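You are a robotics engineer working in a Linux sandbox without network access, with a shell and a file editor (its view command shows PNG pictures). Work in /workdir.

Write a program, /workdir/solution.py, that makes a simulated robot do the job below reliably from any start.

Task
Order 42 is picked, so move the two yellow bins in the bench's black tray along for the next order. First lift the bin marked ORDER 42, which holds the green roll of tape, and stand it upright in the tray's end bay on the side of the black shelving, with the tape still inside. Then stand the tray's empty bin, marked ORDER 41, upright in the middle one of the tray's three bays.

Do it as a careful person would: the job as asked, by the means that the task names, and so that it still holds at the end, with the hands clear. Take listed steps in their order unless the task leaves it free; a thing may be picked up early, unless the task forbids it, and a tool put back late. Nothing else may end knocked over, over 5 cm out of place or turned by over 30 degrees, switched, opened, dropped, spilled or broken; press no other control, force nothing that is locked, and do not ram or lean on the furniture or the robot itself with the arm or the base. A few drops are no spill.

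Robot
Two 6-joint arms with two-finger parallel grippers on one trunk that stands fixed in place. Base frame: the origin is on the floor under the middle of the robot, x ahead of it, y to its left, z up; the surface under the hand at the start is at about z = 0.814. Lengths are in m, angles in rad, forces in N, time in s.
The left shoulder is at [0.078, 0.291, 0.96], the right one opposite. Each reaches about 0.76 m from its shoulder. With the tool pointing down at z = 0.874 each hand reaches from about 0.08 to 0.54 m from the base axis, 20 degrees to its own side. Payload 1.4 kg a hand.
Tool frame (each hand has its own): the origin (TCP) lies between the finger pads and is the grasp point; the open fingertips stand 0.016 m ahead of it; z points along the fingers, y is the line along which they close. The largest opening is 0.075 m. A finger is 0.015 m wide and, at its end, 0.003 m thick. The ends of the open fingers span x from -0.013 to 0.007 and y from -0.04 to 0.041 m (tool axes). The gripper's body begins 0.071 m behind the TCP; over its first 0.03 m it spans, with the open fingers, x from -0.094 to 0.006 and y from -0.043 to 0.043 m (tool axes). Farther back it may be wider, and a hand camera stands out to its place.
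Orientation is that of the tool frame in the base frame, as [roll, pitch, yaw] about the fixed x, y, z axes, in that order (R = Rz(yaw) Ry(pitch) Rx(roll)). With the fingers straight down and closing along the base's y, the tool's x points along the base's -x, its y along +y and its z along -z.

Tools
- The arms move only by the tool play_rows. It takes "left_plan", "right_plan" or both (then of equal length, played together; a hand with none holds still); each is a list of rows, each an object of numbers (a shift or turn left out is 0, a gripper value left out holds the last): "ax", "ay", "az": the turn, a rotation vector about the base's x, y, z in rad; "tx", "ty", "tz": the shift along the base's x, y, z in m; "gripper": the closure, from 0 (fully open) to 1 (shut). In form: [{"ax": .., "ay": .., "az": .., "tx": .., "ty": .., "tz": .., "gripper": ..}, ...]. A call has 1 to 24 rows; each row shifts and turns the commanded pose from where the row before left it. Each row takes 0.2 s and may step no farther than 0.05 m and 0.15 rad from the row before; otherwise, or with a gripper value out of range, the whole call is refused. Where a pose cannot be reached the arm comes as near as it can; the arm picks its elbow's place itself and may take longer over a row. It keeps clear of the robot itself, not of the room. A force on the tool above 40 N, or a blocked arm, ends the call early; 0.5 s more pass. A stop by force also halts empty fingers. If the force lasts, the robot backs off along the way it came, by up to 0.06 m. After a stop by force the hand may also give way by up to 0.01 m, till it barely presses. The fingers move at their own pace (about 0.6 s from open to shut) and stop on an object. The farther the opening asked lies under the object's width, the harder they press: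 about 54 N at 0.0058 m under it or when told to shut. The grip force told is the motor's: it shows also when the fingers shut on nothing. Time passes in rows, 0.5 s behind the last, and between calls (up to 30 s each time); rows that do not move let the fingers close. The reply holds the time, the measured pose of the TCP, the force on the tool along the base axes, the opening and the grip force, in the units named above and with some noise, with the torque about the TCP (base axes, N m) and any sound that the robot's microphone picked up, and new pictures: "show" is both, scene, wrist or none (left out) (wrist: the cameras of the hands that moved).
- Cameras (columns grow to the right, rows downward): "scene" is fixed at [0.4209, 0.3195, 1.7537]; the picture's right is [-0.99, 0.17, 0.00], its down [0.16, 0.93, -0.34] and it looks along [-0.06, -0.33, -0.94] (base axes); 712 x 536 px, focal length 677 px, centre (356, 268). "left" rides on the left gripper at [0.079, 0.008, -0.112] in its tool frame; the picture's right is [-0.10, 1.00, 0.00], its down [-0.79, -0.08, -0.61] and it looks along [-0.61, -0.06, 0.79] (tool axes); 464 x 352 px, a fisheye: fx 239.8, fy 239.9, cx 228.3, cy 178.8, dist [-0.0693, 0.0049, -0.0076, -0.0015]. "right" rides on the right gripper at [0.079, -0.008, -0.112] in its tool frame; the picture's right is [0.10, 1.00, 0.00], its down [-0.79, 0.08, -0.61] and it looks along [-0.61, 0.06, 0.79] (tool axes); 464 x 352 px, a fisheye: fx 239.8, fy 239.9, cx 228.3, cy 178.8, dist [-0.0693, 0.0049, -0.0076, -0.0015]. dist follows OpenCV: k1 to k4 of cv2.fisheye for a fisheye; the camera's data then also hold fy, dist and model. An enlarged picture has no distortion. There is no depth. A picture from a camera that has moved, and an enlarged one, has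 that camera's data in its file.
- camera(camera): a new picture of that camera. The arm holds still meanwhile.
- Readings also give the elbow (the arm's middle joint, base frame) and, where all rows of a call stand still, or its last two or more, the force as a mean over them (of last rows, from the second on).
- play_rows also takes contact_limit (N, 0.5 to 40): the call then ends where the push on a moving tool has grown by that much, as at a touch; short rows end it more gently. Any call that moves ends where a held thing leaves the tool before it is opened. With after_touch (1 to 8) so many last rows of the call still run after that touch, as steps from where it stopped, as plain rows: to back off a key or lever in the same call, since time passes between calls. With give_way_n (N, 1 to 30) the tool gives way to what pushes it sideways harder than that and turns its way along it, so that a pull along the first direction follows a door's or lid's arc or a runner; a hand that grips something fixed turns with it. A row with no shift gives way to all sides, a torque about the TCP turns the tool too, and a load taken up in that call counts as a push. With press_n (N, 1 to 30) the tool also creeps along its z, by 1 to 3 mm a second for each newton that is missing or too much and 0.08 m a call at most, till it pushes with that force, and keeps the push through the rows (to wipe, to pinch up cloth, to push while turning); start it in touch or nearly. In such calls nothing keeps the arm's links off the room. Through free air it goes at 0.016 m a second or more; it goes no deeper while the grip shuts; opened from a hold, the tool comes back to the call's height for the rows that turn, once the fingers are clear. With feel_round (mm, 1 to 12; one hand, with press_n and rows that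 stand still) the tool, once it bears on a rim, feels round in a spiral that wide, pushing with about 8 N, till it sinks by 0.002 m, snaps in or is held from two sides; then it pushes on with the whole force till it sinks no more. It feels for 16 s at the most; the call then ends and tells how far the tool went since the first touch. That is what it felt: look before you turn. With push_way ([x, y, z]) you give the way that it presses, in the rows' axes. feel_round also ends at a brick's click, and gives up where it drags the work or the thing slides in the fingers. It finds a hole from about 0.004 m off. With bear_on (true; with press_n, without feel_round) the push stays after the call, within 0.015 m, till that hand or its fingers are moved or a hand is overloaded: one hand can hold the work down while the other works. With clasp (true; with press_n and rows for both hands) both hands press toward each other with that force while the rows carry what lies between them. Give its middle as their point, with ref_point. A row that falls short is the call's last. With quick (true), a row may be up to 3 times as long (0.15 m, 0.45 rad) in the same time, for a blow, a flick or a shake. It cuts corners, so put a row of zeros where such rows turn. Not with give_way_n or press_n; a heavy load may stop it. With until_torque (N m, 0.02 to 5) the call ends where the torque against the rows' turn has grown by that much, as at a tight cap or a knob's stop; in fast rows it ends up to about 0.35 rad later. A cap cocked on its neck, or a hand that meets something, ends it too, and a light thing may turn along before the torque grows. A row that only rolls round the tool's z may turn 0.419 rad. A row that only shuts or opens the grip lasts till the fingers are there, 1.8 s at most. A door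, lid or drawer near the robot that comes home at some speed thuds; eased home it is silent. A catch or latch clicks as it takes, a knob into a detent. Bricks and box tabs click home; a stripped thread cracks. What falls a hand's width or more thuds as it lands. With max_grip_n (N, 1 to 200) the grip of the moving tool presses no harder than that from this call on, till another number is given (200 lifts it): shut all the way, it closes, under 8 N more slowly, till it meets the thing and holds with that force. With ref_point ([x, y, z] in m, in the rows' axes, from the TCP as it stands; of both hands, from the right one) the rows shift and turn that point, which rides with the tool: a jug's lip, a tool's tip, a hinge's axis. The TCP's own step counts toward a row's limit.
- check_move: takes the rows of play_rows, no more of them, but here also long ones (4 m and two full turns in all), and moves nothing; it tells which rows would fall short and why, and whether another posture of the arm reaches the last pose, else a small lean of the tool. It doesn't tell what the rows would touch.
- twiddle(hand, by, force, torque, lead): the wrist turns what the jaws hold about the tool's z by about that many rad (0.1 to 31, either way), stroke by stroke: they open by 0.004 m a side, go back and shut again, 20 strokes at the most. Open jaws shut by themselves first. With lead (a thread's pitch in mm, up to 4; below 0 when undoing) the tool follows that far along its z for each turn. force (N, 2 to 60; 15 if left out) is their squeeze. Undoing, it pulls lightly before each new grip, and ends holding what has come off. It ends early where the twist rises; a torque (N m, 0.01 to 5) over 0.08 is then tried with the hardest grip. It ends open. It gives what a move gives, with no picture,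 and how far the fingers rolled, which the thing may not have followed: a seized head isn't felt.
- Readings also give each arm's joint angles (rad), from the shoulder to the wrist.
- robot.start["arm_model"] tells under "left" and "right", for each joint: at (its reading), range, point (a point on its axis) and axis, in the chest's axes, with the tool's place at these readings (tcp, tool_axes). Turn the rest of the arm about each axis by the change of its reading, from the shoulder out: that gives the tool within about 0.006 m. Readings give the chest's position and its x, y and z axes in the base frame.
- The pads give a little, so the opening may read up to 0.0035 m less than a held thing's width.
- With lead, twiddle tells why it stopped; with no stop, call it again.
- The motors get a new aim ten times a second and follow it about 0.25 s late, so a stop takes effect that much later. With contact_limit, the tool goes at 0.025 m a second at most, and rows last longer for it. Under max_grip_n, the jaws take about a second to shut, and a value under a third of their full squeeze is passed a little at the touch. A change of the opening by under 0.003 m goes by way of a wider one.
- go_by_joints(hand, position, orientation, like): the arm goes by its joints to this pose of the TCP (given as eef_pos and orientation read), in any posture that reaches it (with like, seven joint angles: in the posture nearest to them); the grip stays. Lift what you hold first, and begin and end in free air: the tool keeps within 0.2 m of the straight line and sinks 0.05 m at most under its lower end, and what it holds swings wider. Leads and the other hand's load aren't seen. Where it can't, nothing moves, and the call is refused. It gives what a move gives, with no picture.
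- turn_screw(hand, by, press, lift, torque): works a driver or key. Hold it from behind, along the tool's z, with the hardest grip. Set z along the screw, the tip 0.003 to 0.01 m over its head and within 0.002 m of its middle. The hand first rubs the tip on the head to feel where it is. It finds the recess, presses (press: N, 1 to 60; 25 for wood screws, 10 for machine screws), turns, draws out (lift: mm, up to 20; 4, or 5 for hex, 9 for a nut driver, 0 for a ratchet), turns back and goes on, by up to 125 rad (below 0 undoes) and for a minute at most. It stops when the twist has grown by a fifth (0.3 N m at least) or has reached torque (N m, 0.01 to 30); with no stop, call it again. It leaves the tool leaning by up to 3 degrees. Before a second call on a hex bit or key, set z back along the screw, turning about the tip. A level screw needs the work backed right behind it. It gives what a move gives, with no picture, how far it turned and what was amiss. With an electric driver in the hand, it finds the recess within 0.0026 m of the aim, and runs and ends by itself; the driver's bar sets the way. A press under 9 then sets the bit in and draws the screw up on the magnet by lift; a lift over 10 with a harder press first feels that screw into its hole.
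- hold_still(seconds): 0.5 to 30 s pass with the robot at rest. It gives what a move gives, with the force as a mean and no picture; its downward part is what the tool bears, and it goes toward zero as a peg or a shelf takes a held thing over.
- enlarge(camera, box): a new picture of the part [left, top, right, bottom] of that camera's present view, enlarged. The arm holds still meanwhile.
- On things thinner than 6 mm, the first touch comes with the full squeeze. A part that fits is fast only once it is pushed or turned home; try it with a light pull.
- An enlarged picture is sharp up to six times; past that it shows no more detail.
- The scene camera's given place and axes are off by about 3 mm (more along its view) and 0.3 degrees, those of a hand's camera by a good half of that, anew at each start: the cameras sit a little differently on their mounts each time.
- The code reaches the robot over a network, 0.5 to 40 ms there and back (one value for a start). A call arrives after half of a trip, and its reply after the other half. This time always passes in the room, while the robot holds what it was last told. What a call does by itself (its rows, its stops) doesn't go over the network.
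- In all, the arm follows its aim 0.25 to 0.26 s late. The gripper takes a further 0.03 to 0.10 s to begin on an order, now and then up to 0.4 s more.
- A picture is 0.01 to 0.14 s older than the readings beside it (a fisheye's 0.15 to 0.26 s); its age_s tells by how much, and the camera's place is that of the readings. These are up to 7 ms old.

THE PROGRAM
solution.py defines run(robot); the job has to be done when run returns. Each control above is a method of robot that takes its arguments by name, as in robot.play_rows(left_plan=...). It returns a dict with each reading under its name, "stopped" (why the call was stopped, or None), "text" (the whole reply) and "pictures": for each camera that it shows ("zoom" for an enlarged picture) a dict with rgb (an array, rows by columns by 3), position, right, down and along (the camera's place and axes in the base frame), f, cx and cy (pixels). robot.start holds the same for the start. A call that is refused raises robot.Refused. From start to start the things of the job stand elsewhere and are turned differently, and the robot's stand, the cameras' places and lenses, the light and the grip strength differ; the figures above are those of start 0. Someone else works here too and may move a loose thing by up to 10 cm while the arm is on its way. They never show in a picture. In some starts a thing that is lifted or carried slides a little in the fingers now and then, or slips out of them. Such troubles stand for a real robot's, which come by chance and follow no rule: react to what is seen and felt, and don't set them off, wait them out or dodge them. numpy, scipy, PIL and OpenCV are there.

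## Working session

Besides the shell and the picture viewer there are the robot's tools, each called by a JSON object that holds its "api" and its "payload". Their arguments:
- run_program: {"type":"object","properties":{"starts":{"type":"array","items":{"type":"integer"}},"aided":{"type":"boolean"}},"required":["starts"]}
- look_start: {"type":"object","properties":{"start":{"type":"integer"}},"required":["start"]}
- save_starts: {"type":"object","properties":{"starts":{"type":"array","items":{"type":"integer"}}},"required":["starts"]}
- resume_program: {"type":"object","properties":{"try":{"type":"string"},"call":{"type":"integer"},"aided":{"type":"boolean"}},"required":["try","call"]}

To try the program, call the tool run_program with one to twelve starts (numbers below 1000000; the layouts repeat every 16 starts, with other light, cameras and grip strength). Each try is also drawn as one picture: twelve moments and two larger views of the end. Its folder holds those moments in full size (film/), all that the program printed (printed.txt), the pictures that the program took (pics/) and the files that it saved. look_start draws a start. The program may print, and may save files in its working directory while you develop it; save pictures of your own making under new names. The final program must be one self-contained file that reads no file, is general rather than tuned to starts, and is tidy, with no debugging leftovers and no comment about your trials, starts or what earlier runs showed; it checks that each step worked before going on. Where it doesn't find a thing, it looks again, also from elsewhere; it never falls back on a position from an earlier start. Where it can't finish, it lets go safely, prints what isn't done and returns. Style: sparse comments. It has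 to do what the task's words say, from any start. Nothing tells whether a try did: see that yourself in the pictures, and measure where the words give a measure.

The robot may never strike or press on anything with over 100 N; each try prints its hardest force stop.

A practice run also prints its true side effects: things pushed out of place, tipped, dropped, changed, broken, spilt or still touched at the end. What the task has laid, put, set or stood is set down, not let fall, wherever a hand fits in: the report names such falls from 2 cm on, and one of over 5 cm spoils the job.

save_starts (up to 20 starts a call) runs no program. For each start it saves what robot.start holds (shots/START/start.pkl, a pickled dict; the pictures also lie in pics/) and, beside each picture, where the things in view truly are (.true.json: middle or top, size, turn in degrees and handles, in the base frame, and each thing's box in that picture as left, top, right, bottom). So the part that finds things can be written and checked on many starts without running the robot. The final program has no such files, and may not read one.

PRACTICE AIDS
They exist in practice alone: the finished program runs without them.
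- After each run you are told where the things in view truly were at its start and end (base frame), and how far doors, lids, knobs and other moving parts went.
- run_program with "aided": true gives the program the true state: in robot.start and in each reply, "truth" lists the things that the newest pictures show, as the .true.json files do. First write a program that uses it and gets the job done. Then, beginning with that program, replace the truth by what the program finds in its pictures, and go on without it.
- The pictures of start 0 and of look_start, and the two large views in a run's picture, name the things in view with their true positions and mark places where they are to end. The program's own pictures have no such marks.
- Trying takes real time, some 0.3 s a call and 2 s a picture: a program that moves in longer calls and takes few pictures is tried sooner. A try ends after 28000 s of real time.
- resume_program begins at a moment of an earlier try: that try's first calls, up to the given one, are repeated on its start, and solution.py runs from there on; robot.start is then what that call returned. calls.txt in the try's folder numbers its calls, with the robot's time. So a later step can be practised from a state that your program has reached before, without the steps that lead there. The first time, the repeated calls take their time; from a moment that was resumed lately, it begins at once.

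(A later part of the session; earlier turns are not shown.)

```bash
cd /workdir; cat dev/vision.py
```

```text
"""Move two parts bins one bay along their tray, each carried by a side wall."""
import cv2
import numpy as np
from scipy.optimize import least_squares
from scipy.spatial.transform import Rotation

FULL, EMPTY = "ORDER 42", "ORDER 41"
FLOOR = 0.814
CARRY = 0.032
LEG = 0.047
GRIP_DEPTH = 0.025
LEAST_DEPTH = 0.008
MOST_SAG = np.radians(6.5)
WALL_GAP = (0.006, 0.022)
SHUT_GAP = 0.001
TAPE_SEEN = 1e-4
SURE = 0.6  # share of an outline
NEAT_TRIES, MOST_TRIES = 4, 8
FAST, SLOW, GENTLE = 0.03, 0.012, 0.006  # metres a row
FREE_LAG = np.repeat([0.005, 0.02], 3)  # the most that an empty hand rests off its command

# Tray, from its middle: x runs along a bay, y across the three bays.
BAY_PITCH = 0.1685
BAY_HALF = np.array([0.163, 0.079])
DIVIDER_TOP = 0.014
RAIL_TOP = 0.018
RAIL_WIDTH = 0.045
TRAY_X = (-0.181, 0.168)
TRAY_Y = (-0.2515, 0.2515)

# Bin, from the middle of its underside: x toward its low front, z up.
BIN_HEIGHT = 0.127
BIN_WALL = 0.0655
BIN_FOOT = np.array([[x, y, 0.0] for x in (-0.119, 0.094) for y in (-0.0657, 0.0657)])
BIN_UNDERSIDE = np.array([[x, y, 0.0] for x in np.linspace(-0.113, 0.088, 5) for y in np.linspace(-0.06, 0.06, 31)])
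# Convex outlines in (x, z), each with the spans of y that it fills, in mm.
BIN_PARTS = [
    ([(-119, 0), (94, 0), (94, 4), (-119, 4)], [(-65.7, 65.7)]),
    ([(-118.5, 0), (-116, 0), (-116, 122), (-118.5, 122)], [(-62, 62)]),
    ([(-134.5, 117), (-120, 117), (-120, 127), (-134.5, 127)], [(-71.2, 71.2)]),
    ([(-118.5, 2), (94, 2), (125, 24), (133, 68), (117, 123), (-118.5, 123)], [(-62.3, -60.3), (60.3, 62.3)]),
    ([(-120, 117), (118, 117), (118, 120), (-120, 120)], [(-71.2, -62.3), (62.3, 71.2)]),
    ([(-120, 117), (118, 117), (119, 127), (-120, 127)], [(-71.2, -68.5), (68.5, 71.2)]),
    ([(94, 2), (125, 24), (123, 25), (92.7, 4)], [(-62, 62)]),
    ([(125, 24), (134.5, 68), (129, 68), (123, 25)], [(-65.7, 65.7)]),
    ([(134.5, 68), (119.5, 120), (116, 120), (131, 68)], [(-67.5, -62.3), (62.3, 67.5)]),
]
BIN_CREASES = [
    ((92.7, -55, 4), (92.7, 55, 4)), ((-116, -55, 4), (-116, 55, 4)),
    ((-105, -60.3, 4), (90, -60.3, 4)), ((-105, 60.3, 4), (90, 60.3, 4)),
    ((-110, -60.3, 123), (110, -60.3, 123)), ((-110, 60.3, 123), (110, 60.3, 123)),
    ((-120, -55, 127), (-120, 55, 127)),
]
# How a bin may have sunk, rolled and pitched in the fingers, in spreads.
SLIDES = [(0, 0, -sink, roll, pitch, 0) for sink in range(4) for roll in (-1, 0, 1) for pitch in range(-3, 4)
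          if sink + abs(roll) + abs(pitch) <= 4]
# The least contrast of each kind of edge, and how much it counts in a fit.
EDGE_KINDS = {"outline": (0.12, 1.0), "crease": (0.03, 0.5), "rail": (0.3, 1.0)}


class Setback(Exception):
    """A step did not work; the bins have to be looked at anew."""


class DeadEnd(Exception):
    """The job cannot go on."""


# ---------------------------------------------------------------- geometry

def frame(position=(0, 0, 0), turn=(0, 0, 0)):
    pose = np.eye(4)
    pose[:3, :3] = Rotation.from_rotvec(turn).as_matrix()
    pose[:3, 3] = position
    return pose


def place(pose, points):
    return np.asarray(points, float) @ pose[:3, :3].T + pose[:3, 3]


def turn_between(start, end):
    return Rotation.from_matrix(end[:3, :3] @ start[:3, :3].T).as_rotvec()


def nudged(pose, step, pivot):
    """The pose turned by step[3:] about the pivot and shifted by step[:3]."""
    return frame(pivot + step[:3], step[3:]) @ frame(-pivot) @ pose


def shifted(pose, step):
    return nudged(pose, step, pose[:3, 3])


def difference(start, end):
    return np.r_[end[:3, 3] - start[:3, 3], turn_between(start, end)]


def tilt_of(pose):
    return np.arccos(np.clip(pose[2, 2], -1, 1))


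def raised(pose, height):
    return frame((0, 0, height)) @ pose


def levelled(pose):
    return frame(pose[:3, 3], (0, 0, np.arctan2(pose[1, 0], pose[0, 0])))


def clearance(tray, pose):
    """How high a bin's underside is over the tray's floor, dividers and rails."""
    points = place(np.linalg.inv(tray) @ pose, BIN_UNDERSIDE)
    x, y = np.abs(points[:, :2]).T
    on_rail = (x > BAY_HALF[0]) | (y > BAY_PITCH + BAY_HALF[1])
    on_divider = (y > BAY_HALF[1]) & (y < BAY_PITCH - BAY_HALF[1])
    return (points[:, 2] - np.select([on_rail, on_divider], [RAIL_TOP, DIVIDER_TOP])).min()


def unit(vectors):
    return vectors / np.maximum(np.linalg.norm(vectors, axis=-1, keepdims=True), 1e-12)


def along_lines(lines, spacing):
    """Evenly spread points on line segments, and the lines' directions there."""
    points, ways = [], []
    for a, b in np.asarray(lines, float):
        count = int(np.linalg.norm(b - a) / spacing + 0.5)
        for share in (np.arange(count) + 0.5) / max(count, 1):
            points.append(a + share * (b - a))
            ways.append(unit(b - a))
    return np.array(points), np.array(ways)


class BinShape:
    def __init__(self):
        self.solids, edges = [], []
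        for outline, spans in BIN_PARTS:
            for low, high in spans:
                near = np.array([(x, low, z) for x, z in outline]) / 1000
                far = np.array([(x, high, z) for x, z in outline]) / 1000
                sides = unit(np.cross([0, 1, 0], np.roll(near, -1, 0) - near))
                self.solids.append((np.vstack([sides, [0, -1, 0], [0, 1, 0]]),
                                    np.r_[(sides * near).sum(1), -near[0, 1], far[0, 1]]))
                edges += [*zip(near, far), *zip(near, np.roll(near, -1, 0)), *zip(far, np.roll(far, -1, 0))]
        self.edges = along_lines(edges, 0.007)
        self.creases = along_lines(np.array(BIN_CREASES) / 1000, 0.007)

    def first_hit(self, poses, eye, points):
        """Where rays from the eye first meet a bin, with 1 standing for the given points."""
        first = np.full(len(points), np.inf)
        for pose in poses:
            origin = (eye - pose[:3, 3]) @ pose[:3, :3]
            rays = (points - eye) @ pose[:3, :3]
            for normals, offsets in self.solids:
                rate = normals @ rays.T + 1e-15
                at = (offsets - normals @ origin)[:, None] / rate
                enter = np.where(rate < 0, at, 0).max(0)
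                leave = np.where(rate > 0, at, np.inf).min(0)
                first = np.where(enter < leave, np.minimum(first, enter), first)
        return first


BIN = BinShape()


# ------------------------------------------------------------------ vision

class View:
    """One picture, its camera and the part of it that the robot hides."""

    def __init__(self, picture, robot_hulls=()):
        self.eye = np.array(picture["position"], float)
        self.axes = np.array([picture["right"], picture["down"], picture["along"]], float)
        self.focal = np.array([picture["f"], picture.get("fy", picture["f"])], float)
        self.centre = np.array([picture["cx"], picture["cy"]], float) - 0.5
        self.dist = picture.get("dist")
        self.slack = max(2.5, 0.0025 * self.focal[0])
        rgb = cv2.GaussianBlur(np.asarray(picture["rgb"], np.float32), (0, 0), 0.6)
        red, green, blue = rgb[..., 0], rgb[..., 1], rgb[..., 2]
        chroma = np.minimum(red, green) - blue
        self.green = (green > 1.25 * red + 6) & (green > 1.05 * blue + 6)
        self.yellow = np.clip((chroma / (rgb.max(2) + 40) - 0.12) / 0.25, 0, 1) * ~self.green
        self.glare = (np.minimum(red, green) > 200) & (chroma > 10) & (self.yellow < 0.6)
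        self.chroma = np.maximum(chroma, 0) / max(np.percentile(chroma, 95), 60)
        self.light = np.log(rgb.mean(2) + 20)
        self.paint = np.log((red + green) / 2 * self.yellow + 40).astype(np.float32)
        self.free = np.ones(red.shape, np.float32)
        if self.dist is not None:
            rows, columns = np.indices(red.shape)
            self.free[np.hypot(columns - self.centre[0], rows - self.centre[1]) > 0.95 * self.focal[0]] = 0
        for hull in robot_hulls:
            cv2.fillConvexPoly(self.free, cv2.convexHull(np.rint(self.project(hull)).astype(np.int32)), 0)

    def project(self, points):
        local = (np.asarray(points) - self.eye) @ self.axes.T
        if self.dist is None:
            return self.centre + self.focal * local[..., :2] / np.maximum(local[..., 2:], 0.02)
        angle = np.minimum(np.arctan2(np.linalg.norm(local[..., :2], axis=-1), local[..., 2]), 1.35)
        return self.centre + self.focal * unit(local[..., :2]) * self.fisheye_radius(angle)[..., None]

    def fisheye_radius(self, angle):
        return angle * np.polyval([*self.dist[::-1], 1], angle ** 2)

    def fisheye_rays(self, pixels):
        flat, angles = (pixels - self.centre) / self.focal, np.linspace(0, 1.35, 100)
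        angle = np.interp(np.linalg.norm(flat, axis=1), self.fisheye_radius(angles), angles)
        return np.c_[unit(flat) * np.sin(angle)[:, None], np.cos(angle)] @ self.axes

    def reliefs(self):
        """The light and shade on yellow things, coarse and fine, with their contrast evened out."""
        def smooth(image, blur):
            return cv2.GaussianBlur(image, (0, 0), blur)

        for blur in (3, 1.2):
            fine, coarse = (smooth(self.paint * self.free, b) / np.maximum(smooth(self.free, b), 1e-3)
                            for b in (blur, 2.5 * blur))
            relief = (fine - coarse) * self.free
            yield relief / np.sqrt(smooth(relief ** 2, 4 * blur) + 0.02 ** 2)

    @staticmethod
    def read(image, pixels):
        pixels = np.asarray(pixels, np.float32)
        grid = pixels if pixels.ndim == 3 else pixels[None]
        values = cv2.remap(image.astype(np.float32), grid[..., 0], grid[..., 1], cv2.INTER_LINEAR)
        return values.reshape(pixels.shape[:-1])

    def from_above(self, image, origin, half, cell):
        """The image as a map of the xy plane of a frame, indexed by x and y."""
        x, y = (np.arange(-round(h / cell), round(h / cell) + 1) * cell for h in half)
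        grid = np.stack(np.meshgrid(x, y, [0.0], indexing="ij"), -1)[:, :, 0]
        return self.read(image, self.project(place(origin, grid))), grid

    def steps_across(self, kind, points, across, reach):
        """Pixel normals at the points, and the place and height of the best edge of that kind along each."""
        pixels = self.project(points)
        normals = unit(self.project(points + 1e-4 * across) - pixels)
        offsets = np.arange(-reach - 4, reach + 4.1, 0.5)
        lines = pixels[:, None] + offsets[None, :, None] * normals[:, None]
        kernel = np.array([[0.1, 0.15, 0.25, 0.3, 0.2, 0, -0.2, -0.3, -0.25, -0.15, -0.1]], np.float32)
        drop = cv2.filter2D(self.read(self.chroma if kind == "outline" else self.light, lines), -1, kernel)
        if kind == "crease":
            drop = np.abs(drop)
        peak = (drop >= np.roll(drop, 1, 1)) & (drop >= np.roll(drop, -1, 1)) & (np.abs(offsets) <= reach)
        peak &= cv2.erode(self.read(self.free, lines), np.ones((1, 9))) > 0.9
        if kind == "outline":
            yellow = self.read(self.yellow, lines)
            peak &= np.roll(yellow, 4, 1) - np.roll(yellow, -7, 1) > 0.25
        best = (drop * peak * (1 - 0.5 * np.abs(offsets) / reach)).argmax(1)
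        rows = np.arange(len(best))
        return normals, lines[rows, best], (drop * peak)[rows, best]


def seen_edges(view, pose, others, samples):
    """Those of the bin's samples that the camera sees, each with a step of one pixel across its edge."""
    points, ways = place(pose, samples[0]), samples[1] @ pose[:3, :3].T
    keep = view.read(view.free, view.project(points)) > 0.9
    points, ways = points[keep], ways[keep]
    distance = np.linalg.norm(points - view.eye, axis=1)
    keep = BIN.first_hit([pose, *others], view.eye, points) > 1 - 0.002 / distance
    across = unit(np.cross(ways, points - view.eye)) * (distance / view.focal[0])[:, None]
    return points[keep], across[keep]


def bin_outline(view, pose, others):
    """Points where the bin borders on its background, each with the way out."""
    points, across = seen_edges(view, pose, others, BIN.edges)
    points, across = np.vstack([points, points]), np.vstack([across, -across])
    for pixels, on_bin in ((0.2, False), (-0.2, True), (3, False), (-2, True)):
        keep = np.isfinite(BIN.first_hit([pose, *others], view.eye, points + pixels * across)) == on_bin
        points, across = points[keep], across[keep]
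    # A narrow slit between two bins does not show.
    keep = np.isinf(BIN.first_hit(others, view.eye, points + 0.006 * unit(across)))
    return points[keep], unit(across[keep])


def adjust(view, pose, prior, matches, scale):
    """Robust Gauss-Newton steps that draw matched points of a body to their pixels."""
    prior_pose, pivot, spread = prior
    points, normals, targets, trust = (np.concatenate(part) for part in zip(*matches))
    noise = np.maximum(0.0025 * view.focal[0] / np.linalg.norm(points - view.eye, axis=1), 3.0)
    local = place(np.linalg.inv(pose), points)
    anchor = place(np.linalg.inv(prior_pose), pivot)

    def misses(candidate):
        return ((view.project(place(candidate, local)) - targets) * normals).sum(1)

    for _ in range(4):
        centre = place(pose, anchor)
        miss = misses(pose)
        slope = np.stack([(misses(nudged(pose, 1e-5 * e, centre)) - miss) / 1e-5 for e in np.eye(6)], 1)
        weighted = slope.T * trust / noise ** 2 / (1 + (miss / scale) ** 2) ** 2
        drift = np.r_[centre - pivot, turn_between(prior_pose, pose)]
        step = np.linalg.solve(weighted @ slope + np.diag(spread ** -2.0),
                               -weighted @ miss - drift / spread ** 2)
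        pose = nudged(pose, step, centre)
    return pose


def match(view, kind, points, across, reach):
    """Pairs points with edges of the picture; also gives the share that lies on its edge already."""
    least, trust = EDGE_KINDS[kind]
    normals, targets, height = view.steps_across(kind, points, across, reach)
    pixels = view.project(points)
    found = (np.linalg.norm(targets - pixels, axis=1) < view.slack) & (height > least)
    washed_out = ~found & (view.read(view.glare, pixels - 2 * normals) > 0.5)
    return (points, normals, targets, trust * (height > least)), np.average(found, weights=1 - 0.8 * washed_out)


def fit_bin(view, pose, prior, others, reach):
    """The nearest fitting pose of a bin, with the shares of its outline and its creases that were found."""
    outline_share = crease_share = 0.0
    spans = np.maximum(reach * np.array([1, 1, 0.7, 0.5, 0.35, 0.25, 0, 0]), round(view.slack + 1.5))
    for step, span in enumerate(spans):
        points, across = bin_outline(view, pose, others)
        if len(points) < 15:
            return pose, 0.0, 0.0
        pairs, outline_share = match(view, "outline", points, across, span)
        matches = [pairs]
        points, across = seen_edges(view, pose, others, BIN.creases)
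        if step > 0 and len(points):
            pairs, crease_share = match(view, "crease", points, unit(across), span)
            matches.append(pairs)
        pose = adjust(view, pose, prior, matches, max(0.6 * span, 2.5))
    return pose, outline_share, crease_share


def best_fit(view, prior, others, reach):
    """The best of the fits that begin at the expected pose and round about it, with its outline's share."""
    guess, pivot, spread = prior
    anchor = place(np.linalg.inv(guess), pivot)
    steps = np.diag(spread)[spread > (0.002, 0.002, 0.002, 0.01, 0.01, 0.01)]
    best = (-np.inf, guess, 0.0)
    for step in np.vstack([np.zeros(6), steps, -steps]):
        pose, outline_share, crease_share = fit_bin(view, nudged(guess, step, pivot), prior, others, reach)
        drift = np.r_[place(pose, anchor) - pivot, turn_between(guess, pose)] / spread
        score = outline_share + 0.4 * crease_share - 0.004 * drift @ drift
        if score > best[0]:
            best = (score, pose, outline_share)
        if score > 1.3:
            break
    return best[1:]


def spreads(shift, lift, tilt, yaw):
    return np.array([shift, shift, lift, *np.radians([tilt, tilt, yaw])])


def tray_edges():
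    """The rails' inner edges, each point with the way into the tray."""
    (x0, x1), (y0, y1) = TRAY_X, TRAY_Y
    corners = np.array([(x0, y0, RAIL_TOP), (x1, y0, RAIL_TOP), (x1, y1, RAIL_TOP), (x0, y1, RAIL_TOP)])
    points, ways = along_lines(list(zip(corners, np.roll(corners, -1, 0))), 0.006)
    return points, np.cross([0, 0, 1], ways)


def find_tray(view):
    """The dark tray within its bright rails: its pose and the share of its edge that was found."""
    cell = 0.004
    x, y = np.meshgrid(np.arange(-60, 61) * cell, np.arange(-78, 79) * cell, indexing="ij")
    outside = np.max([TRAY_X[0] - x, x - TRAY_X[1], TRAY_Y[0] - y, y - TRAY_Y[1]], 0)
    rail, dark = (outside > 0) & (outside < RAIL_WIDTH), (outside < 0) & (outside > -0.06)
    template = (rail / rail.sum() - dark / dark.sum()).astype(np.float32)
    usable = view.free * (cv2.dilate(view.yellow, np.ones((5, 5))) < 0.6)
    contrast = cv2.GaussianBlur((view.light - np.median(view.light)) * usable, (0, 0), 1.0)
    best = (-np.inf, None)
    for yaw in np.radians(np.arange(-30, 31, 2)):
        origin = frame((0.45, 0, FLOOR + RAIL_TOP), (0, 0, yaw))
        top, grid = view.from_above(contrast, origin, (0.32, 0.4), cell)
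        score = cv2.filter2D(top, -1, template, borderType=cv2.BORDER_CONSTANT)
        at = np.unravel_index(score.argmax(), score.shape)
        if score[at] > best[0]:
            best = (score[at], origin @ frame(grid[at] - [0, 0, RAIL_TOP]))
    pose, share = best[1], 0.0
    prior = (pose, pose[:3, 3].copy(), spreads(0.02, 1e-4, 0.01, 3))
    local, inward = tray_edges()
    for reach in (8, 6, 4, 4):
        points, across = place(pose, local), inward @ pose[:3, :3].T
        keep = view.read(usable, view.project(points)) > 0.9
        if keep.sum() < 40:
            return pose, 0.0
        pairs, share = match(view, "rail", points[keep], across[keep], reach)
        pose = adjust(view, pose, prior, [pairs], 0.5 * reach)
    return pose, share


def find_bins(view, tray):
    """The rough poses of two bins in or on the tray."""
    cell = 0.004
    x, y = np.meshgrid(np.arange(-40, 41) * cell, np.arange(-24, 25) * cell, indexing="ij")
    outside = np.max([-0.1345 - x, x - 0.125, np.abs(y) - 0.071], 0)
    template = (1.0 * (outside < 0) - 0.7 * ((outside > 0) & (outside < 0.02))).astype(np.float32)
    origin = tray @ frame((0, 0, BIN_HEIGHT))
    top, grid = view.from_above(view.yellow * view.free, origin, (0.3, 0.4), cell)
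    poses = []
    for _ in range(2):
        score = cv2.filter2D(top, -1, template, borderType=cv2.BORDER_CONSTANT)
        score[(np.abs(grid[..., 0]) > 0.14) | (np.abs(grid[..., 1]) > 0.28)] = -np.inf
        at = grid[np.unravel_index(score.argmax(), score.shape)]
        poses.append(tray @ frame(at))
        top[np.all(np.abs(grid - at)[..., :2] < (0.15, 0.078), -1)] = 0
    for k in (0, 1, 0):
        poses[k] = best_fit(view, (poses[k], poses[k][:3, 3], spreads(0.02, 5e-4, 0.1, 8)), [poses[1 - k]], 20)[0]
    return poses


def resting_pose(view, tray, rough, other):
    """A bin's pose, be it flat on the tray or propped on a divider or rail, and its outline's share."""
    pose = best_fit(view, (rough, place(rough, (0, 0, BIN_HEIGHT)), spreads(0.01, 0.008, 7, 4)), [other], 24)[0]
    level = tilt_of(pose) < np.radians(2.5)
    pose = levelled(pose) if level else pose
    pose = raised(pose, -clearance(tray, pose))
    return best_fit(view, (pose, pose[:3, 3], spreads(0.006, 5e-4, 0.1 if level else 1, 2)), [other], 12)


def tape_area(view, pose):
    """How much green, in square metres, lies low within the bin."""
    top, _ = view.from_above(view.green * view.free, pose @ frame((0, 0, 0.02)), (0.125, 0.06), 0.002)
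    return top.sum() * 0.002 ** 2


class Likeness:
    """What a hand's camera shows of a bin whose pose is known, to tell later how it has slid in the fingers."""

    def __init__(self, view, pose):
        off_tape = cv2.erode(1 - view.green.astype(np.uint8), np.ones((31, 31)))
        usable = (view.free * off_tape)[::2, ::2] > 0
        rays = view.fisheye_rays(2.0 * np.argwhere(usable)[:, ::-1])
        depth = np.full(usable.shape, np.inf, np.float32)
        depth[usable] = BIN.first_hit([pose], view.eye, view.eye + rays)
        # An edge belongs to the nearer of the two surfaces that meet in it.
        depth = np.minimum(cv2.erode(depth, np.ones((3, 3)))[usable], 1)
        points = place(np.linalg.inv(pose), view.eye + rays * depth[:, None])
        reliefs = list(view.reliefs())
        marked = cv2.dilate(np.abs(reliefs[-1]), np.ones((5, 5)))[::2, ::2][usable] > 0.6
        # The gripped wall is seen edge-on and changes its looks, so only the other half of the bin counts.
        keep = marked & (depth < 1) & (points[:, 1] * place(np.linalg.inv(pose), view.eye)[1] < 0)
        if keep.sum() < 200:
            raise Setback("the hand's camera does not show the bin")
        self.points = points[keep]
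        self.values = [relief[::2, ::2][usable][keep] for relief in reliefs]

    def find(self, view, prior):
        """The bin's pose in a later view, and how well the two pictures then agree."""
        guess, pivot, spread = prior
        levels = [(relief, np.gradient(relief), values) for relief, values in zip(view.reliefs(), self.values)]

        def pixels(step):
            return view.project(place(nudged(guess, step * spread, pivot), self.points))

        best = (0.0, guess)
        for step in np.array(SLIDES, float):
            at = pixels(step)
            flow = np.stack([(pixels(step + 1e-3 * e) - at) / 1e-3 for e in np.eye(6)], -1)
            for relief, (down, right), values in levels:
                for _ in range(6):
                    miss = view.read(relief, at) - values
                    slope = view.read(right, at) * flow[:, 0].T + view.read(down, at) * flow[:, 1].T
                    weights = (view.read(view.free, at) > 0.9) / len(at)
                    weighted = 100 * slope * weights / np.hypot(1, miss / 0.5)
                    step -= np.linalg.solve(weighted @ slope.T + np.eye(6), weighted @ miss + step)
                    at = pixels(step)
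            if weights.sum() > 0.4:
                (a, both), (_, b) = np.cov(view.read(relief, at), values, aweights=weights)
                agreement = both / np.sqrt(a * b + 1e-9) - 0.01 * step @ step
                if agreement > best[0]:
                    best = (agreement, nudged(guess, step * spread, pivot))
        return best[1], best[0]
```

```bash
cd /workdir; cat dev/arm.py
```

```text
# ------------------------------------------------------------------- robot

class Kinematics:
    def __init__(self, start, hand):
        model = start["arm_model"][hand]
        self.ranges = np.array(model["range"], float)
        self.used = np.flatnonzero(self.ranges[:, 1] > self.ranges[:, 0])
        self.ranges = self.ranges[self.used]
        chest = frame(start["chest position"])
        chest[:3, :3] = np.array(start["chest axes"]).T
        self.home = np.array(model["at"])[self.used]
        self.points = place(chest, np.array(model["point"])[self.used])
        self.axes = unit(np.array(model["axis"])[self.used] @ chest[:3, :3].T)
        tool = frame(model["tcp"])
        tool[:3, :3] = Rotation.from_matrix(np.array(model["tool_axes"]).T).as_matrix()
        self.tool = chest @ tool

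    def forward(self, angles):
        """The tool's pose and the places of the joints."""
        turns = Rotation.from_rotvec(self.axes * (angles - self.home)[:, None]).as_matrix()
        motion, joints = np.eye(4), []
        for point, turn in zip(self.points, turns):
            joints.append(place(motion, point))
            step = np.eye(4)
            step[:3, :3], step[:3, 3] = turn, point - turn @ point
            motion = motion @ step
        return motion @ self.tool, np.array(joints)

    def reaches(self, pose, margin=0.06):
        def miss(angles):
            tool = self.forward(angles)[0]
            return np.r_[tool[:3, 3] - pose[:3, 3], 0.2 * turn_between(pose, tool)]

        low, high = self.ranges[:, 0] + margin, self.ranges[:, 1] - margin
        fit = least_squares(miss, np.clip(self.home, low + 0.1, high - 0.1), bounds=(low, high), max_nfev=40)
        return np.linalg.norm(fit.fun) < 0.001


def tool_pose(reading, hand):
    pose = frame(reading[f"{hand}_eef_pos"])
    pose[:3, :3] = Rotation.from_euler("xyz", reading[f"{hand}_orientation"]).as_matrix()
    return pose


def box(x, y, z):
    return np.array([(a, b, c) for a in x for b in y for c in z], float)


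def gripper_hulls(reading, hand):
    """Point sets whose hulls cover the two fingers and the gripper's body."""
    half = reading[f"{hand}_finger_gap"] / 2
    hulls = [box((-0.095, 0.006), (-0.075, 0.075), (-0.073, -0.1))]
    for side in (-1, 1):
        hulls.append(np.vstack([box((-0.006, 0.006), side * (half + np.array([-0.002, 0.006])), [0.018]),
                                box((-0.075, 0.004), side * (half + np.array([-0.002, 0.034])), [-0.06, -0.075])]))
    return [place(tool_pose(reading, hand), hull) for hull in hulls]


def arm_hulls(reading, hand, kinematics):
    """Point sets whose hulls cover the arm, its gripper and its camera, with some room to spare."""
    ball = unit(box((-1, 0, 1), (-1, 0, 1), (-1, 0, 1)))
    tool = tool_pose(reading, hand)
    joints = kinematics.forward(np.array(reading[f"{hand}_joint angles"])[kinematics.used])[1]
    rods = [(joints[1], joints[2], 0.05), (joints[2], joints[3], 0.06), (joints[3], joints[4], 0.05),
            (joints[4], joints[5], 0.05), (joints[5], place(tool, (-0.044, 0, -0.1)), 0.045),
            (place(tool, (-0.044, 0, -0.115)), place(tool, (0.085, 0, -0.115)), 0.022)]
    hulls = [np.vstack([a + radius * ball, b + radius * ball]) for a, b, radius in rods]
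    return hulls + [(hull[:, None] + 0.006 * ball).reshape(-1, 3) for hull in gripper_hulls(reading, hand)]
```

```bash
cd /workdir; cat dev/task.py
```

```text
class Arm:
    def __init__(self, cell, hand):
        self.cell, self.hand = cell, hand
        self.side = 1 if hand == "left" else -1
        self.kinematics = Kinematics(cell.reading, hand)
        self.aim = self.read()
        self.error = np.zeros(6)

    def read(self):
        return tool_pose(self.cell.reading, self.hand)

    def gap(self):
        return self.cell.reading[f"{self.hand}_finger_gap"]

    def pose(self):
        """Where the tool truly is: its reading, mended by what the cameras showed."""
        return shifted(self.read(), self.error)

    def lag(self):
        return difference(self.read(), self.aim)

    def rows(self, step, pace):
        count = int(np.clip(np.ceil(max(np.linalg.norm(step[:3]) / pace,
                                        np.linalg.norm(step[3:]) / (4 * pace))), 2, 20))
        shares = np.r_[0.5, np.ones(count - 1), 0.5] / count
        return [dict(zip(("tx", "ty", "tz", "ax", "ay", "az"), map(float, share * step))) for share in shares]

    def step(self, step, pace, **options):
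        """Moves the commanded pose by a shift and a turn; tells whether that went through."""
        lag = self.lag()
        whole = self.cell.play({self.hand: self.rows(step, pace)}, **options)
        if whole:
            self.aim = shifted(self.aim, step)
        else:
            self.aim = self.read() if self.cell.reading["stopped"] else shifted(self.read(), lag)
        return whole

    def go(self, target, pace, **options):
        return self.step(difference(self.pose(), target), pace, **options)

    def settle(self, target):
        """Makes up for the give of the joints, but does not push on against what blocks the hand."""
        for _ in range(3):
            miss = difference(self.pose(), target)
            there = np.linalg.norm(miss[:3]) < 0.003 and np.linalg.norm(miss[3:]) < 0.02
            strain = self.lag() + miss
            blocked = strain[2] < -0.02 or np.linalg.norm(strain[:2]) > 0.045
            if there or blocked or not self.step(0.8 * miss, SLOW):
                break

    def grip(self, closure):
        self.cell.play({self.hand: [{"gripper": closure}]})


class Cell:
    """The robot, its last readings and its cameras."""

    def __init__(self, robot):
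        self.robot, self.reading = robot, robot.start
        self.scene = View(robot.start["pictures"]["scene"])
        self.arms = {hand: Arm(self, hand) for hand in ("left", "right")}

    def play(self, plans, **options):
        plans = {f"{hand}_plan": rows + [{"tz": 0.0}] for hand, rows in plans.items()}
        self.reading = self.robot.play_rows(**plans, **options)
        return not self.reading["stopped"] and "out of reach" not in self.reading["text"]

    def hulls(self):
        return [hull for hand, arm in self.arms.items() for hull in arm_hulls(self.reading, hand, arm.kinematics)]

    def look(self):
        return View(self.robot.camera(camera="scene")["pictures"]["scene"], self.hulls())

    def look_closely(self, pose):
        pixels = self.scene.project(place(pose, box((-0.16, 0.16), (-0.1, 0.1), (0, BIN_HEIGHT))))
        size = np.array(self.scene.free.shape[::-1])
        low = np.clip(pixels.min(0), 0, size - 60)
        high = np.clip(pixels.max(0), low + 60, size)
        reply = self.robot.enlarge(camera="scene", box=[int(v) for v in (*low, *high)])
        return View(reply["pictures"]["zoom"], self.hulls())

    def look_from(self, arm):
        picture = self.robot.camera(camera=arm.hand)["pictures"][arm.hand]
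        return View(picture, gripper_hulls(self.reading, arm.hand))

    def park(self, back=0.0):
        """Takes the hands out of the scene camera's way."""
        for arm in self.arms.values():
            rest = frame((0.22 - back, arm.side * (0.28 + back / 2), FLOOR + 0.226)) @ hand_turn(np.radians(25))
            for _ in range(2):
                if np.linalg.norm(difference(arm.read(), rest)[:3]) > 0.015:
                    arm.step(difference(arm.aim, rest), FAST)
                    arm.aim = shifted(arm.read(), np.clip(arm.lag(), -FREE_LAG, FREE_LAG))


# -------------------------------------------------------------------- task

def hand_turn(pitch):
    """Fingers down and closing along y, leaning forward by the pitch."""
    return frame(turn=(0, np.pi - pitch, 0))


def hover_pose(pose, side, pitch):
    """The tool's pose over the rear part of a bin's side wall, from where its camera looks into the bin."""
    tool = pose @ frame((-0.075, side * BIN_WALL, BIN_HEIGHT + 0.05)) @ hand_turn(pitch)
    return raised(tool, max(0.0, place(pose, BIN_FOOT)[:, 2].max() - FLOOR))


class Bench:
    """The tray and the two bins, as last seen."""

    def __init__(self, cell):
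        self.cell = cell
        self.tray = None
        self.end_side = None
        self.bins = {}
        self.tape_seen = False

    def bay(self, name):
        return self.tray @ frame((0, self.end_side * BAY_PITCH * (name == FULL), 0))

    def stands_in_bay(self, name, neatly):
        pose = self.bins[name]
        foot = place(np.linalg.inv(self.bay(name)) @ pose, BIN_FOOT)
        upright = tilt_of(pose) < np.radians(3.5) and foot[:, 2].max() < 0.01
        if neatly:
            return upright and np.all(np.abs(foot - BIN_FOOT)[:, :2] < (0.022, 0.0105))
        return upright and np.all(np.abs(foot[:, :2]) < BAY_HALF + 0.004)

    def survey(self):
        """Finds the tray, the bins and the tape: from above with the hands drawn back, then with the hands."""
        self.bins, self.tape_seen = {}, False
        for back, by_hand in ((0.0, False), (0.05, False), (0.0, True), (0.05, True)):
            self.cell.park(back)
            view = self.cell.look()
            if self.tray is None:
                tray, share = find_tray(view)
                if share < 0.5:
                    continue
                self.tray = tray
            rough = find_bins(view, self.tray)
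            sightings = [self.examine(rough[k], rough[1 - k], by_hand) for k in (0, 1)]
            poses, shares, greens = zip(*sightings)
            if min(shares) > SURE:
                self.name_bins(poses, greens)
            if self.tape_seen:
                break
        if not self.bins:
            raise DeadEnd("the tray, the bins or the tape could not be made out")

    def examine(self, rough, other, by_hand):
        """A bin's pose, the share of its outline that was found, and the green in it."""
        hand_pose, hand_share, green = rough, 0.0, 0.0
        if by_hand:
            arm = self.cell.arms["left" if rough[1, 3] > other[1, 3] else "right"]
            arm.go(hover_pose(raised(rough, 0.005), arm.side, np.radians(28)), FAST)
            view = self.cell.look_from(arm)
            seen, hand_share = best_fit(view, (rough, arm.read()[:3, 3], spreads(0.015, 0.008, 3, 3)), [other], 24)
            hand_pose, green = raised(levelled(seen), -clearance(self.tray, levelled(seen))), tape_area(view, seen)
            self.cell.park()
        view = self.cell.look_closely(rough)
        pose, share = resting_pose(view, self.tray, rough, other)
        if share < SURE < hand_share:
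            return hand_pose, hand_share, green
        return pose, share, max(green, tape_area(view, pose))

    def name_bins(self, poses, greens):
        across = np.array([place(np.linalg.inv(self.tray), pose[:3, 3])[1] for pose in poses])
        if self.end_side is None:
            if max(greens) < TAPE_SEEN:
                return
            # The end bay by the shelving is the one across the tape's bin from the empty bin.
            full = np.argmax(greens)
            self.end_side = 1 if across[full] > across[1 - full] else -1
        full = np.argmax(self.end_side * across)
        self.bins = {FULL: poses[full], EMPTY: poses[1 - full]}
        self.tape_seen = greens[full] > TAPE_SEEN


class Transfer:
    """One go at carrying a bin to its bay, by the wall that faces away from the other bin."""

    def __init__(self, bench, name):
        self.name, self.cell, self.tray = name, bench.cell, bench.tray
        self.arm = self.cell.arms["left" if (bench.end_side > 0) == (name == FULL) else "right"]
        self.start, self.goal = bench.bins[name], bench.bay(name)
        self.other = bench.bins[EMPTY if name == FULL else FULL]
        x, y, _ = place(np.linalg.inv(self.tray), self.start[:3, 3])
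        self.lift_off = self.tray @ frame((x / 2, y, 0))
        self.held = None
        self.likeness = None
        self.error_at_grasp = None

    def run(self):
        first, last = raised(self.lift_off, CARRY), raised(self.goal, CARRY)
        way = difference(first, last)
        legs = int(np.ceil(np.linalg.norm(way[:3]) / LEG))
        try:
            self.take()
            for leg in range(legs):
                self.bring(shifted(first, way * leg / legs), 0.012)
            self.bring(last, 0.004)
        finally:
            if self.held is not None and self.grips_wall():
                self.set_down()
            self.let_go()

    def grips_wall(self):
        return WALL_GAP[0] < self.arm.gap() < WALL_GAP[1]

    def bin_pose(self):
        return self.arm.pose() @ self.held

    def choose_grasp(self):
        """The tool's pose on the wall, as near its middle and as upright as the reach allows, and its pitch."""
        stops = (raised(self.start, 0.01), raised(self.lift_off, CARRY + 0.015), raised(self.goal, CARRY + 0.015))
        options = [(back / 0.01 + (pitch - 22) / 3, back, np.radians(pitch))
                   for back in np.arange(0, 0.071, 0.01) for pitch in (22, 26, 30)]
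        for _, back, pitch in sorted(options):
            grasp = frame((-0.01 - back, self.arm.side * BIN_WALL, BIN_HEIGHT - GRIP_DEPTH)) @ hand_turn(pitch)
            if all(self.arm.kinematics.reaches(shifted(stop @ grasp, -self.arm.error)) for stop in stops):
                break
        return grasp, pitch

    def sight(self, spread):
        """Checks that the bin still stands where it stood, and learns where the hand truly is beside it."""
        tool, to_read = self.arm.read(), self.arm.read() @ np.linalg.inv(self.arm.pose())
        prior = (to_read @ self.start, tool[:3, 3], spread)
        seen, hand_share = best_fit(self.cell.look_from(self.arm), prior, [to_read @ self.other], 20)
        error = difference(tool, self.start @ np.linalg.inv(seen) @ tool)
        if hand_share < SURE or np.linalg.norm(error[:3]) > 0.025 or np.linalg.norm(error[3:]) > 0.17:
            raise Setback(f"{self.name} is not where the hand expected it")
        prior = (self.start, self.start[:3, 3], spreads(0.015, 5e-4, 0.1, 2))
        seen, share = best_fit(self.cell.look_closely(self.start), prior, [self.other], 24)
        moved = np.linalg.norm(seen[:2, 3] - self.start[:2, 3]) > 0.006
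        if (moved and share > SURE) or max(share, hand_share) < 0.8:
            raise Setback(f"{self.name} is not where it stood")
        self.arm.error = error

    def take(self):
        arm = self.arm
        arm.error = np.zeros(6)
        arm.go(hover_pose(self.start, arm.side, self.choose_grasp()[1]), FAST)
        self.sight(spreads(0.008, 0.008, 3, 3))
        grasp = self.choose_grasp()[0]
        arm.go(self.start @ frame((-0.02, 0, 0.05)) @ grasp, SLOW)
        arm.go(self.start @ grasp, SLOW, contact_limit=18)
        if self.cell.reading["stopped"]:
            raise Setback(f"the hand was stopped on its way down to {self.name}")
        self.sight(spreads(0.005, 0.003, 1.2, 1.2))
        arm.settle(self.start @ grasp)
        arm.grip(1.0)
        if not self.grips_wall():
            raise Setback(f"the fingers did not close on the wall of {self.name}")
        self.held = np.linalg.inv(arm.pose()) @ self.start
        self.likeness = Likeness(self.cell.look_from(arm), arm.read() @ self.held)
        self.error_at_grasp = arm.error

    def track(self):
        """Looks how the bin sits in the fingers, and from above where it is."""
        if not self.grips_wall():
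            raise Setback(f"{self.name} slipped out of the fingers")
        tool = self.arm.read()
        pinch, spread = place(tool, (0, 0, -0.02)), np.array([0.003, 0.002, 0.01, *np.radians([2, 5, 1])])
        seen, agreement = self.likeness.find(self.cell.look_from(self.arm), (tool @ self.held, pinch, spread))
        if agreement < 0.4:
            raise Setback(f"{self.name} cannot be made out in the fingers")
        self.held = np.linalg.inv(tool) @ seen
        hand = shifted(tool, self.error_at_grasp)
        prior = (hand @ self.held, hand[:3, 3], spreads(0.006, 0.003, 1.2, 1.2))
        seen, share = best_fit(self.cell.look_closely(prior[0]), prior, [self.other], 14)
        if share > 0.7:
            self.arm.error = (self.arm.error + difference(tool, seen @ np.linalg.inv(self.held))) / 2
        if BIN_HEIGHT - np.linalg.inv(self.held)[2, 3] < LEAST_DEPTH or self.held[1, 1] < np.cos(MOST_SAG):
            raise Setback(f"{self.name} has slid to the fingertips")

    def bring(self, target, across):
        """Brings the bin level to a pose over the tray, to within a sideways distance."""
        for _ in range(4):
            tool = target @ np.linalg.inv(self.held)
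            if self.arm.go(tool, SLOW):
                self.arm.settle(tool)
            self.track()
            miss = place(np.linalg.inv(target) @ self.bin_pose(), BIN_FOOT) - BIN_FOOT
            if np.all(np.abs(miss) < (0.015, across, 0.007)):
                return
        if miss[:, 2].min() < DIVIDER_TOP + 0.003 - CARRY or np.any(np.abs(miss[:, :2]) > (0.03, across + 0.008)):
            raise Setback(f"{self.name} could not be held clear over the tray")

    def set_down(self):
        """Lowers the bin till the tray bears it and the arm no longer hangs below its command."""
        arm = self.arm
        for _ in range(5):
            height = clearance(self.tray, self.bin_pose())
            if height > 0.003 and arm.lag()[2] > -0.005:
                arm.step(np.array([0, 0, -height, 0, 0, 0]), GENTLE)
            # The joints spring back as the tray takes over the weight.
            if not arm.step(-arm.lag() * (0, 0, 1, 1, 1, 0) - (0, 0, 0.003, 0, 0, 0), GENTLE):
                break
            if arm.lag()[2] < (0.001 if clearance(self.tray, self.bin_pose()) < 0.003 else -0.002):
                break

    def let_go(self):
        arm = self.arm
        if arm.gap() < SHUT_GAP:
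            # Shut fingertips fit into the groove of the rim, where opening would wedge them.
            arm.step(np.array([-0.015, 0, 0.018, 0, 0, 0]) - arm.lag(), GENTLE)
        if arm.gap() < WALL_GAP[1]:
            arm.grip(0.4)
        if arm.gap() < WALL_GAP[1]:
            raise DeadEnd("the fingers do not open")
        height = self.start[2, 3] + BIN_HEIGHT + 0.06 - arm.pose()[2, 3]
        if height > 0.015:
            arm.step(np.array([-0.5 * height, 0, height, 0, 0, 0]) - arm.lag(), 1.5 * SLOW)
        arm.grip(0.0)


def unfinished(bench, tries):
    """The bins that are not in their bays yet; one that stands askew there is set right while it has its turn."""
    neatly = {FULL: tries[FULL] < NEAT_TRIES and not tries[EMPTY], EMPTY: tries[EMPTY] < NEAT_TRIES}
    return [name for name in (FULL, EMPTY) if not bench.stands_in_bay(name, neatly[name])]


def run(robot):
    bench = Bench(Cell(robot))
    tries, left = {FULL: 0, EMPTY: 0}, [FULL, EMPTY]
    try:
        while True:
            bench.survey()
            left = unfinished(bench, tries)
            if not left or tries[left[0]] == MOST_TRIES:
                break
            tries[left[0]] += 1
            try:
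                Transfer(bench, left[0]).run()
            except Setback as setback:
                print(f"Looking again: {setback}.")
    except (DeadEnd, robot.Refused) as trouble:
        print(f"Giving up: {trouble}.")
    for name in left:
        print(f"Not done: {name} is not seen to stand in its new bay.")
    if not bench.tape_seen:
        print(f"Not done: the tape is not seen in {FULL}.")
    elif not left:
        print(f"Done: {FULL} stands in the end bay with its tape, and {EMPTY} in the middle bay.")
```

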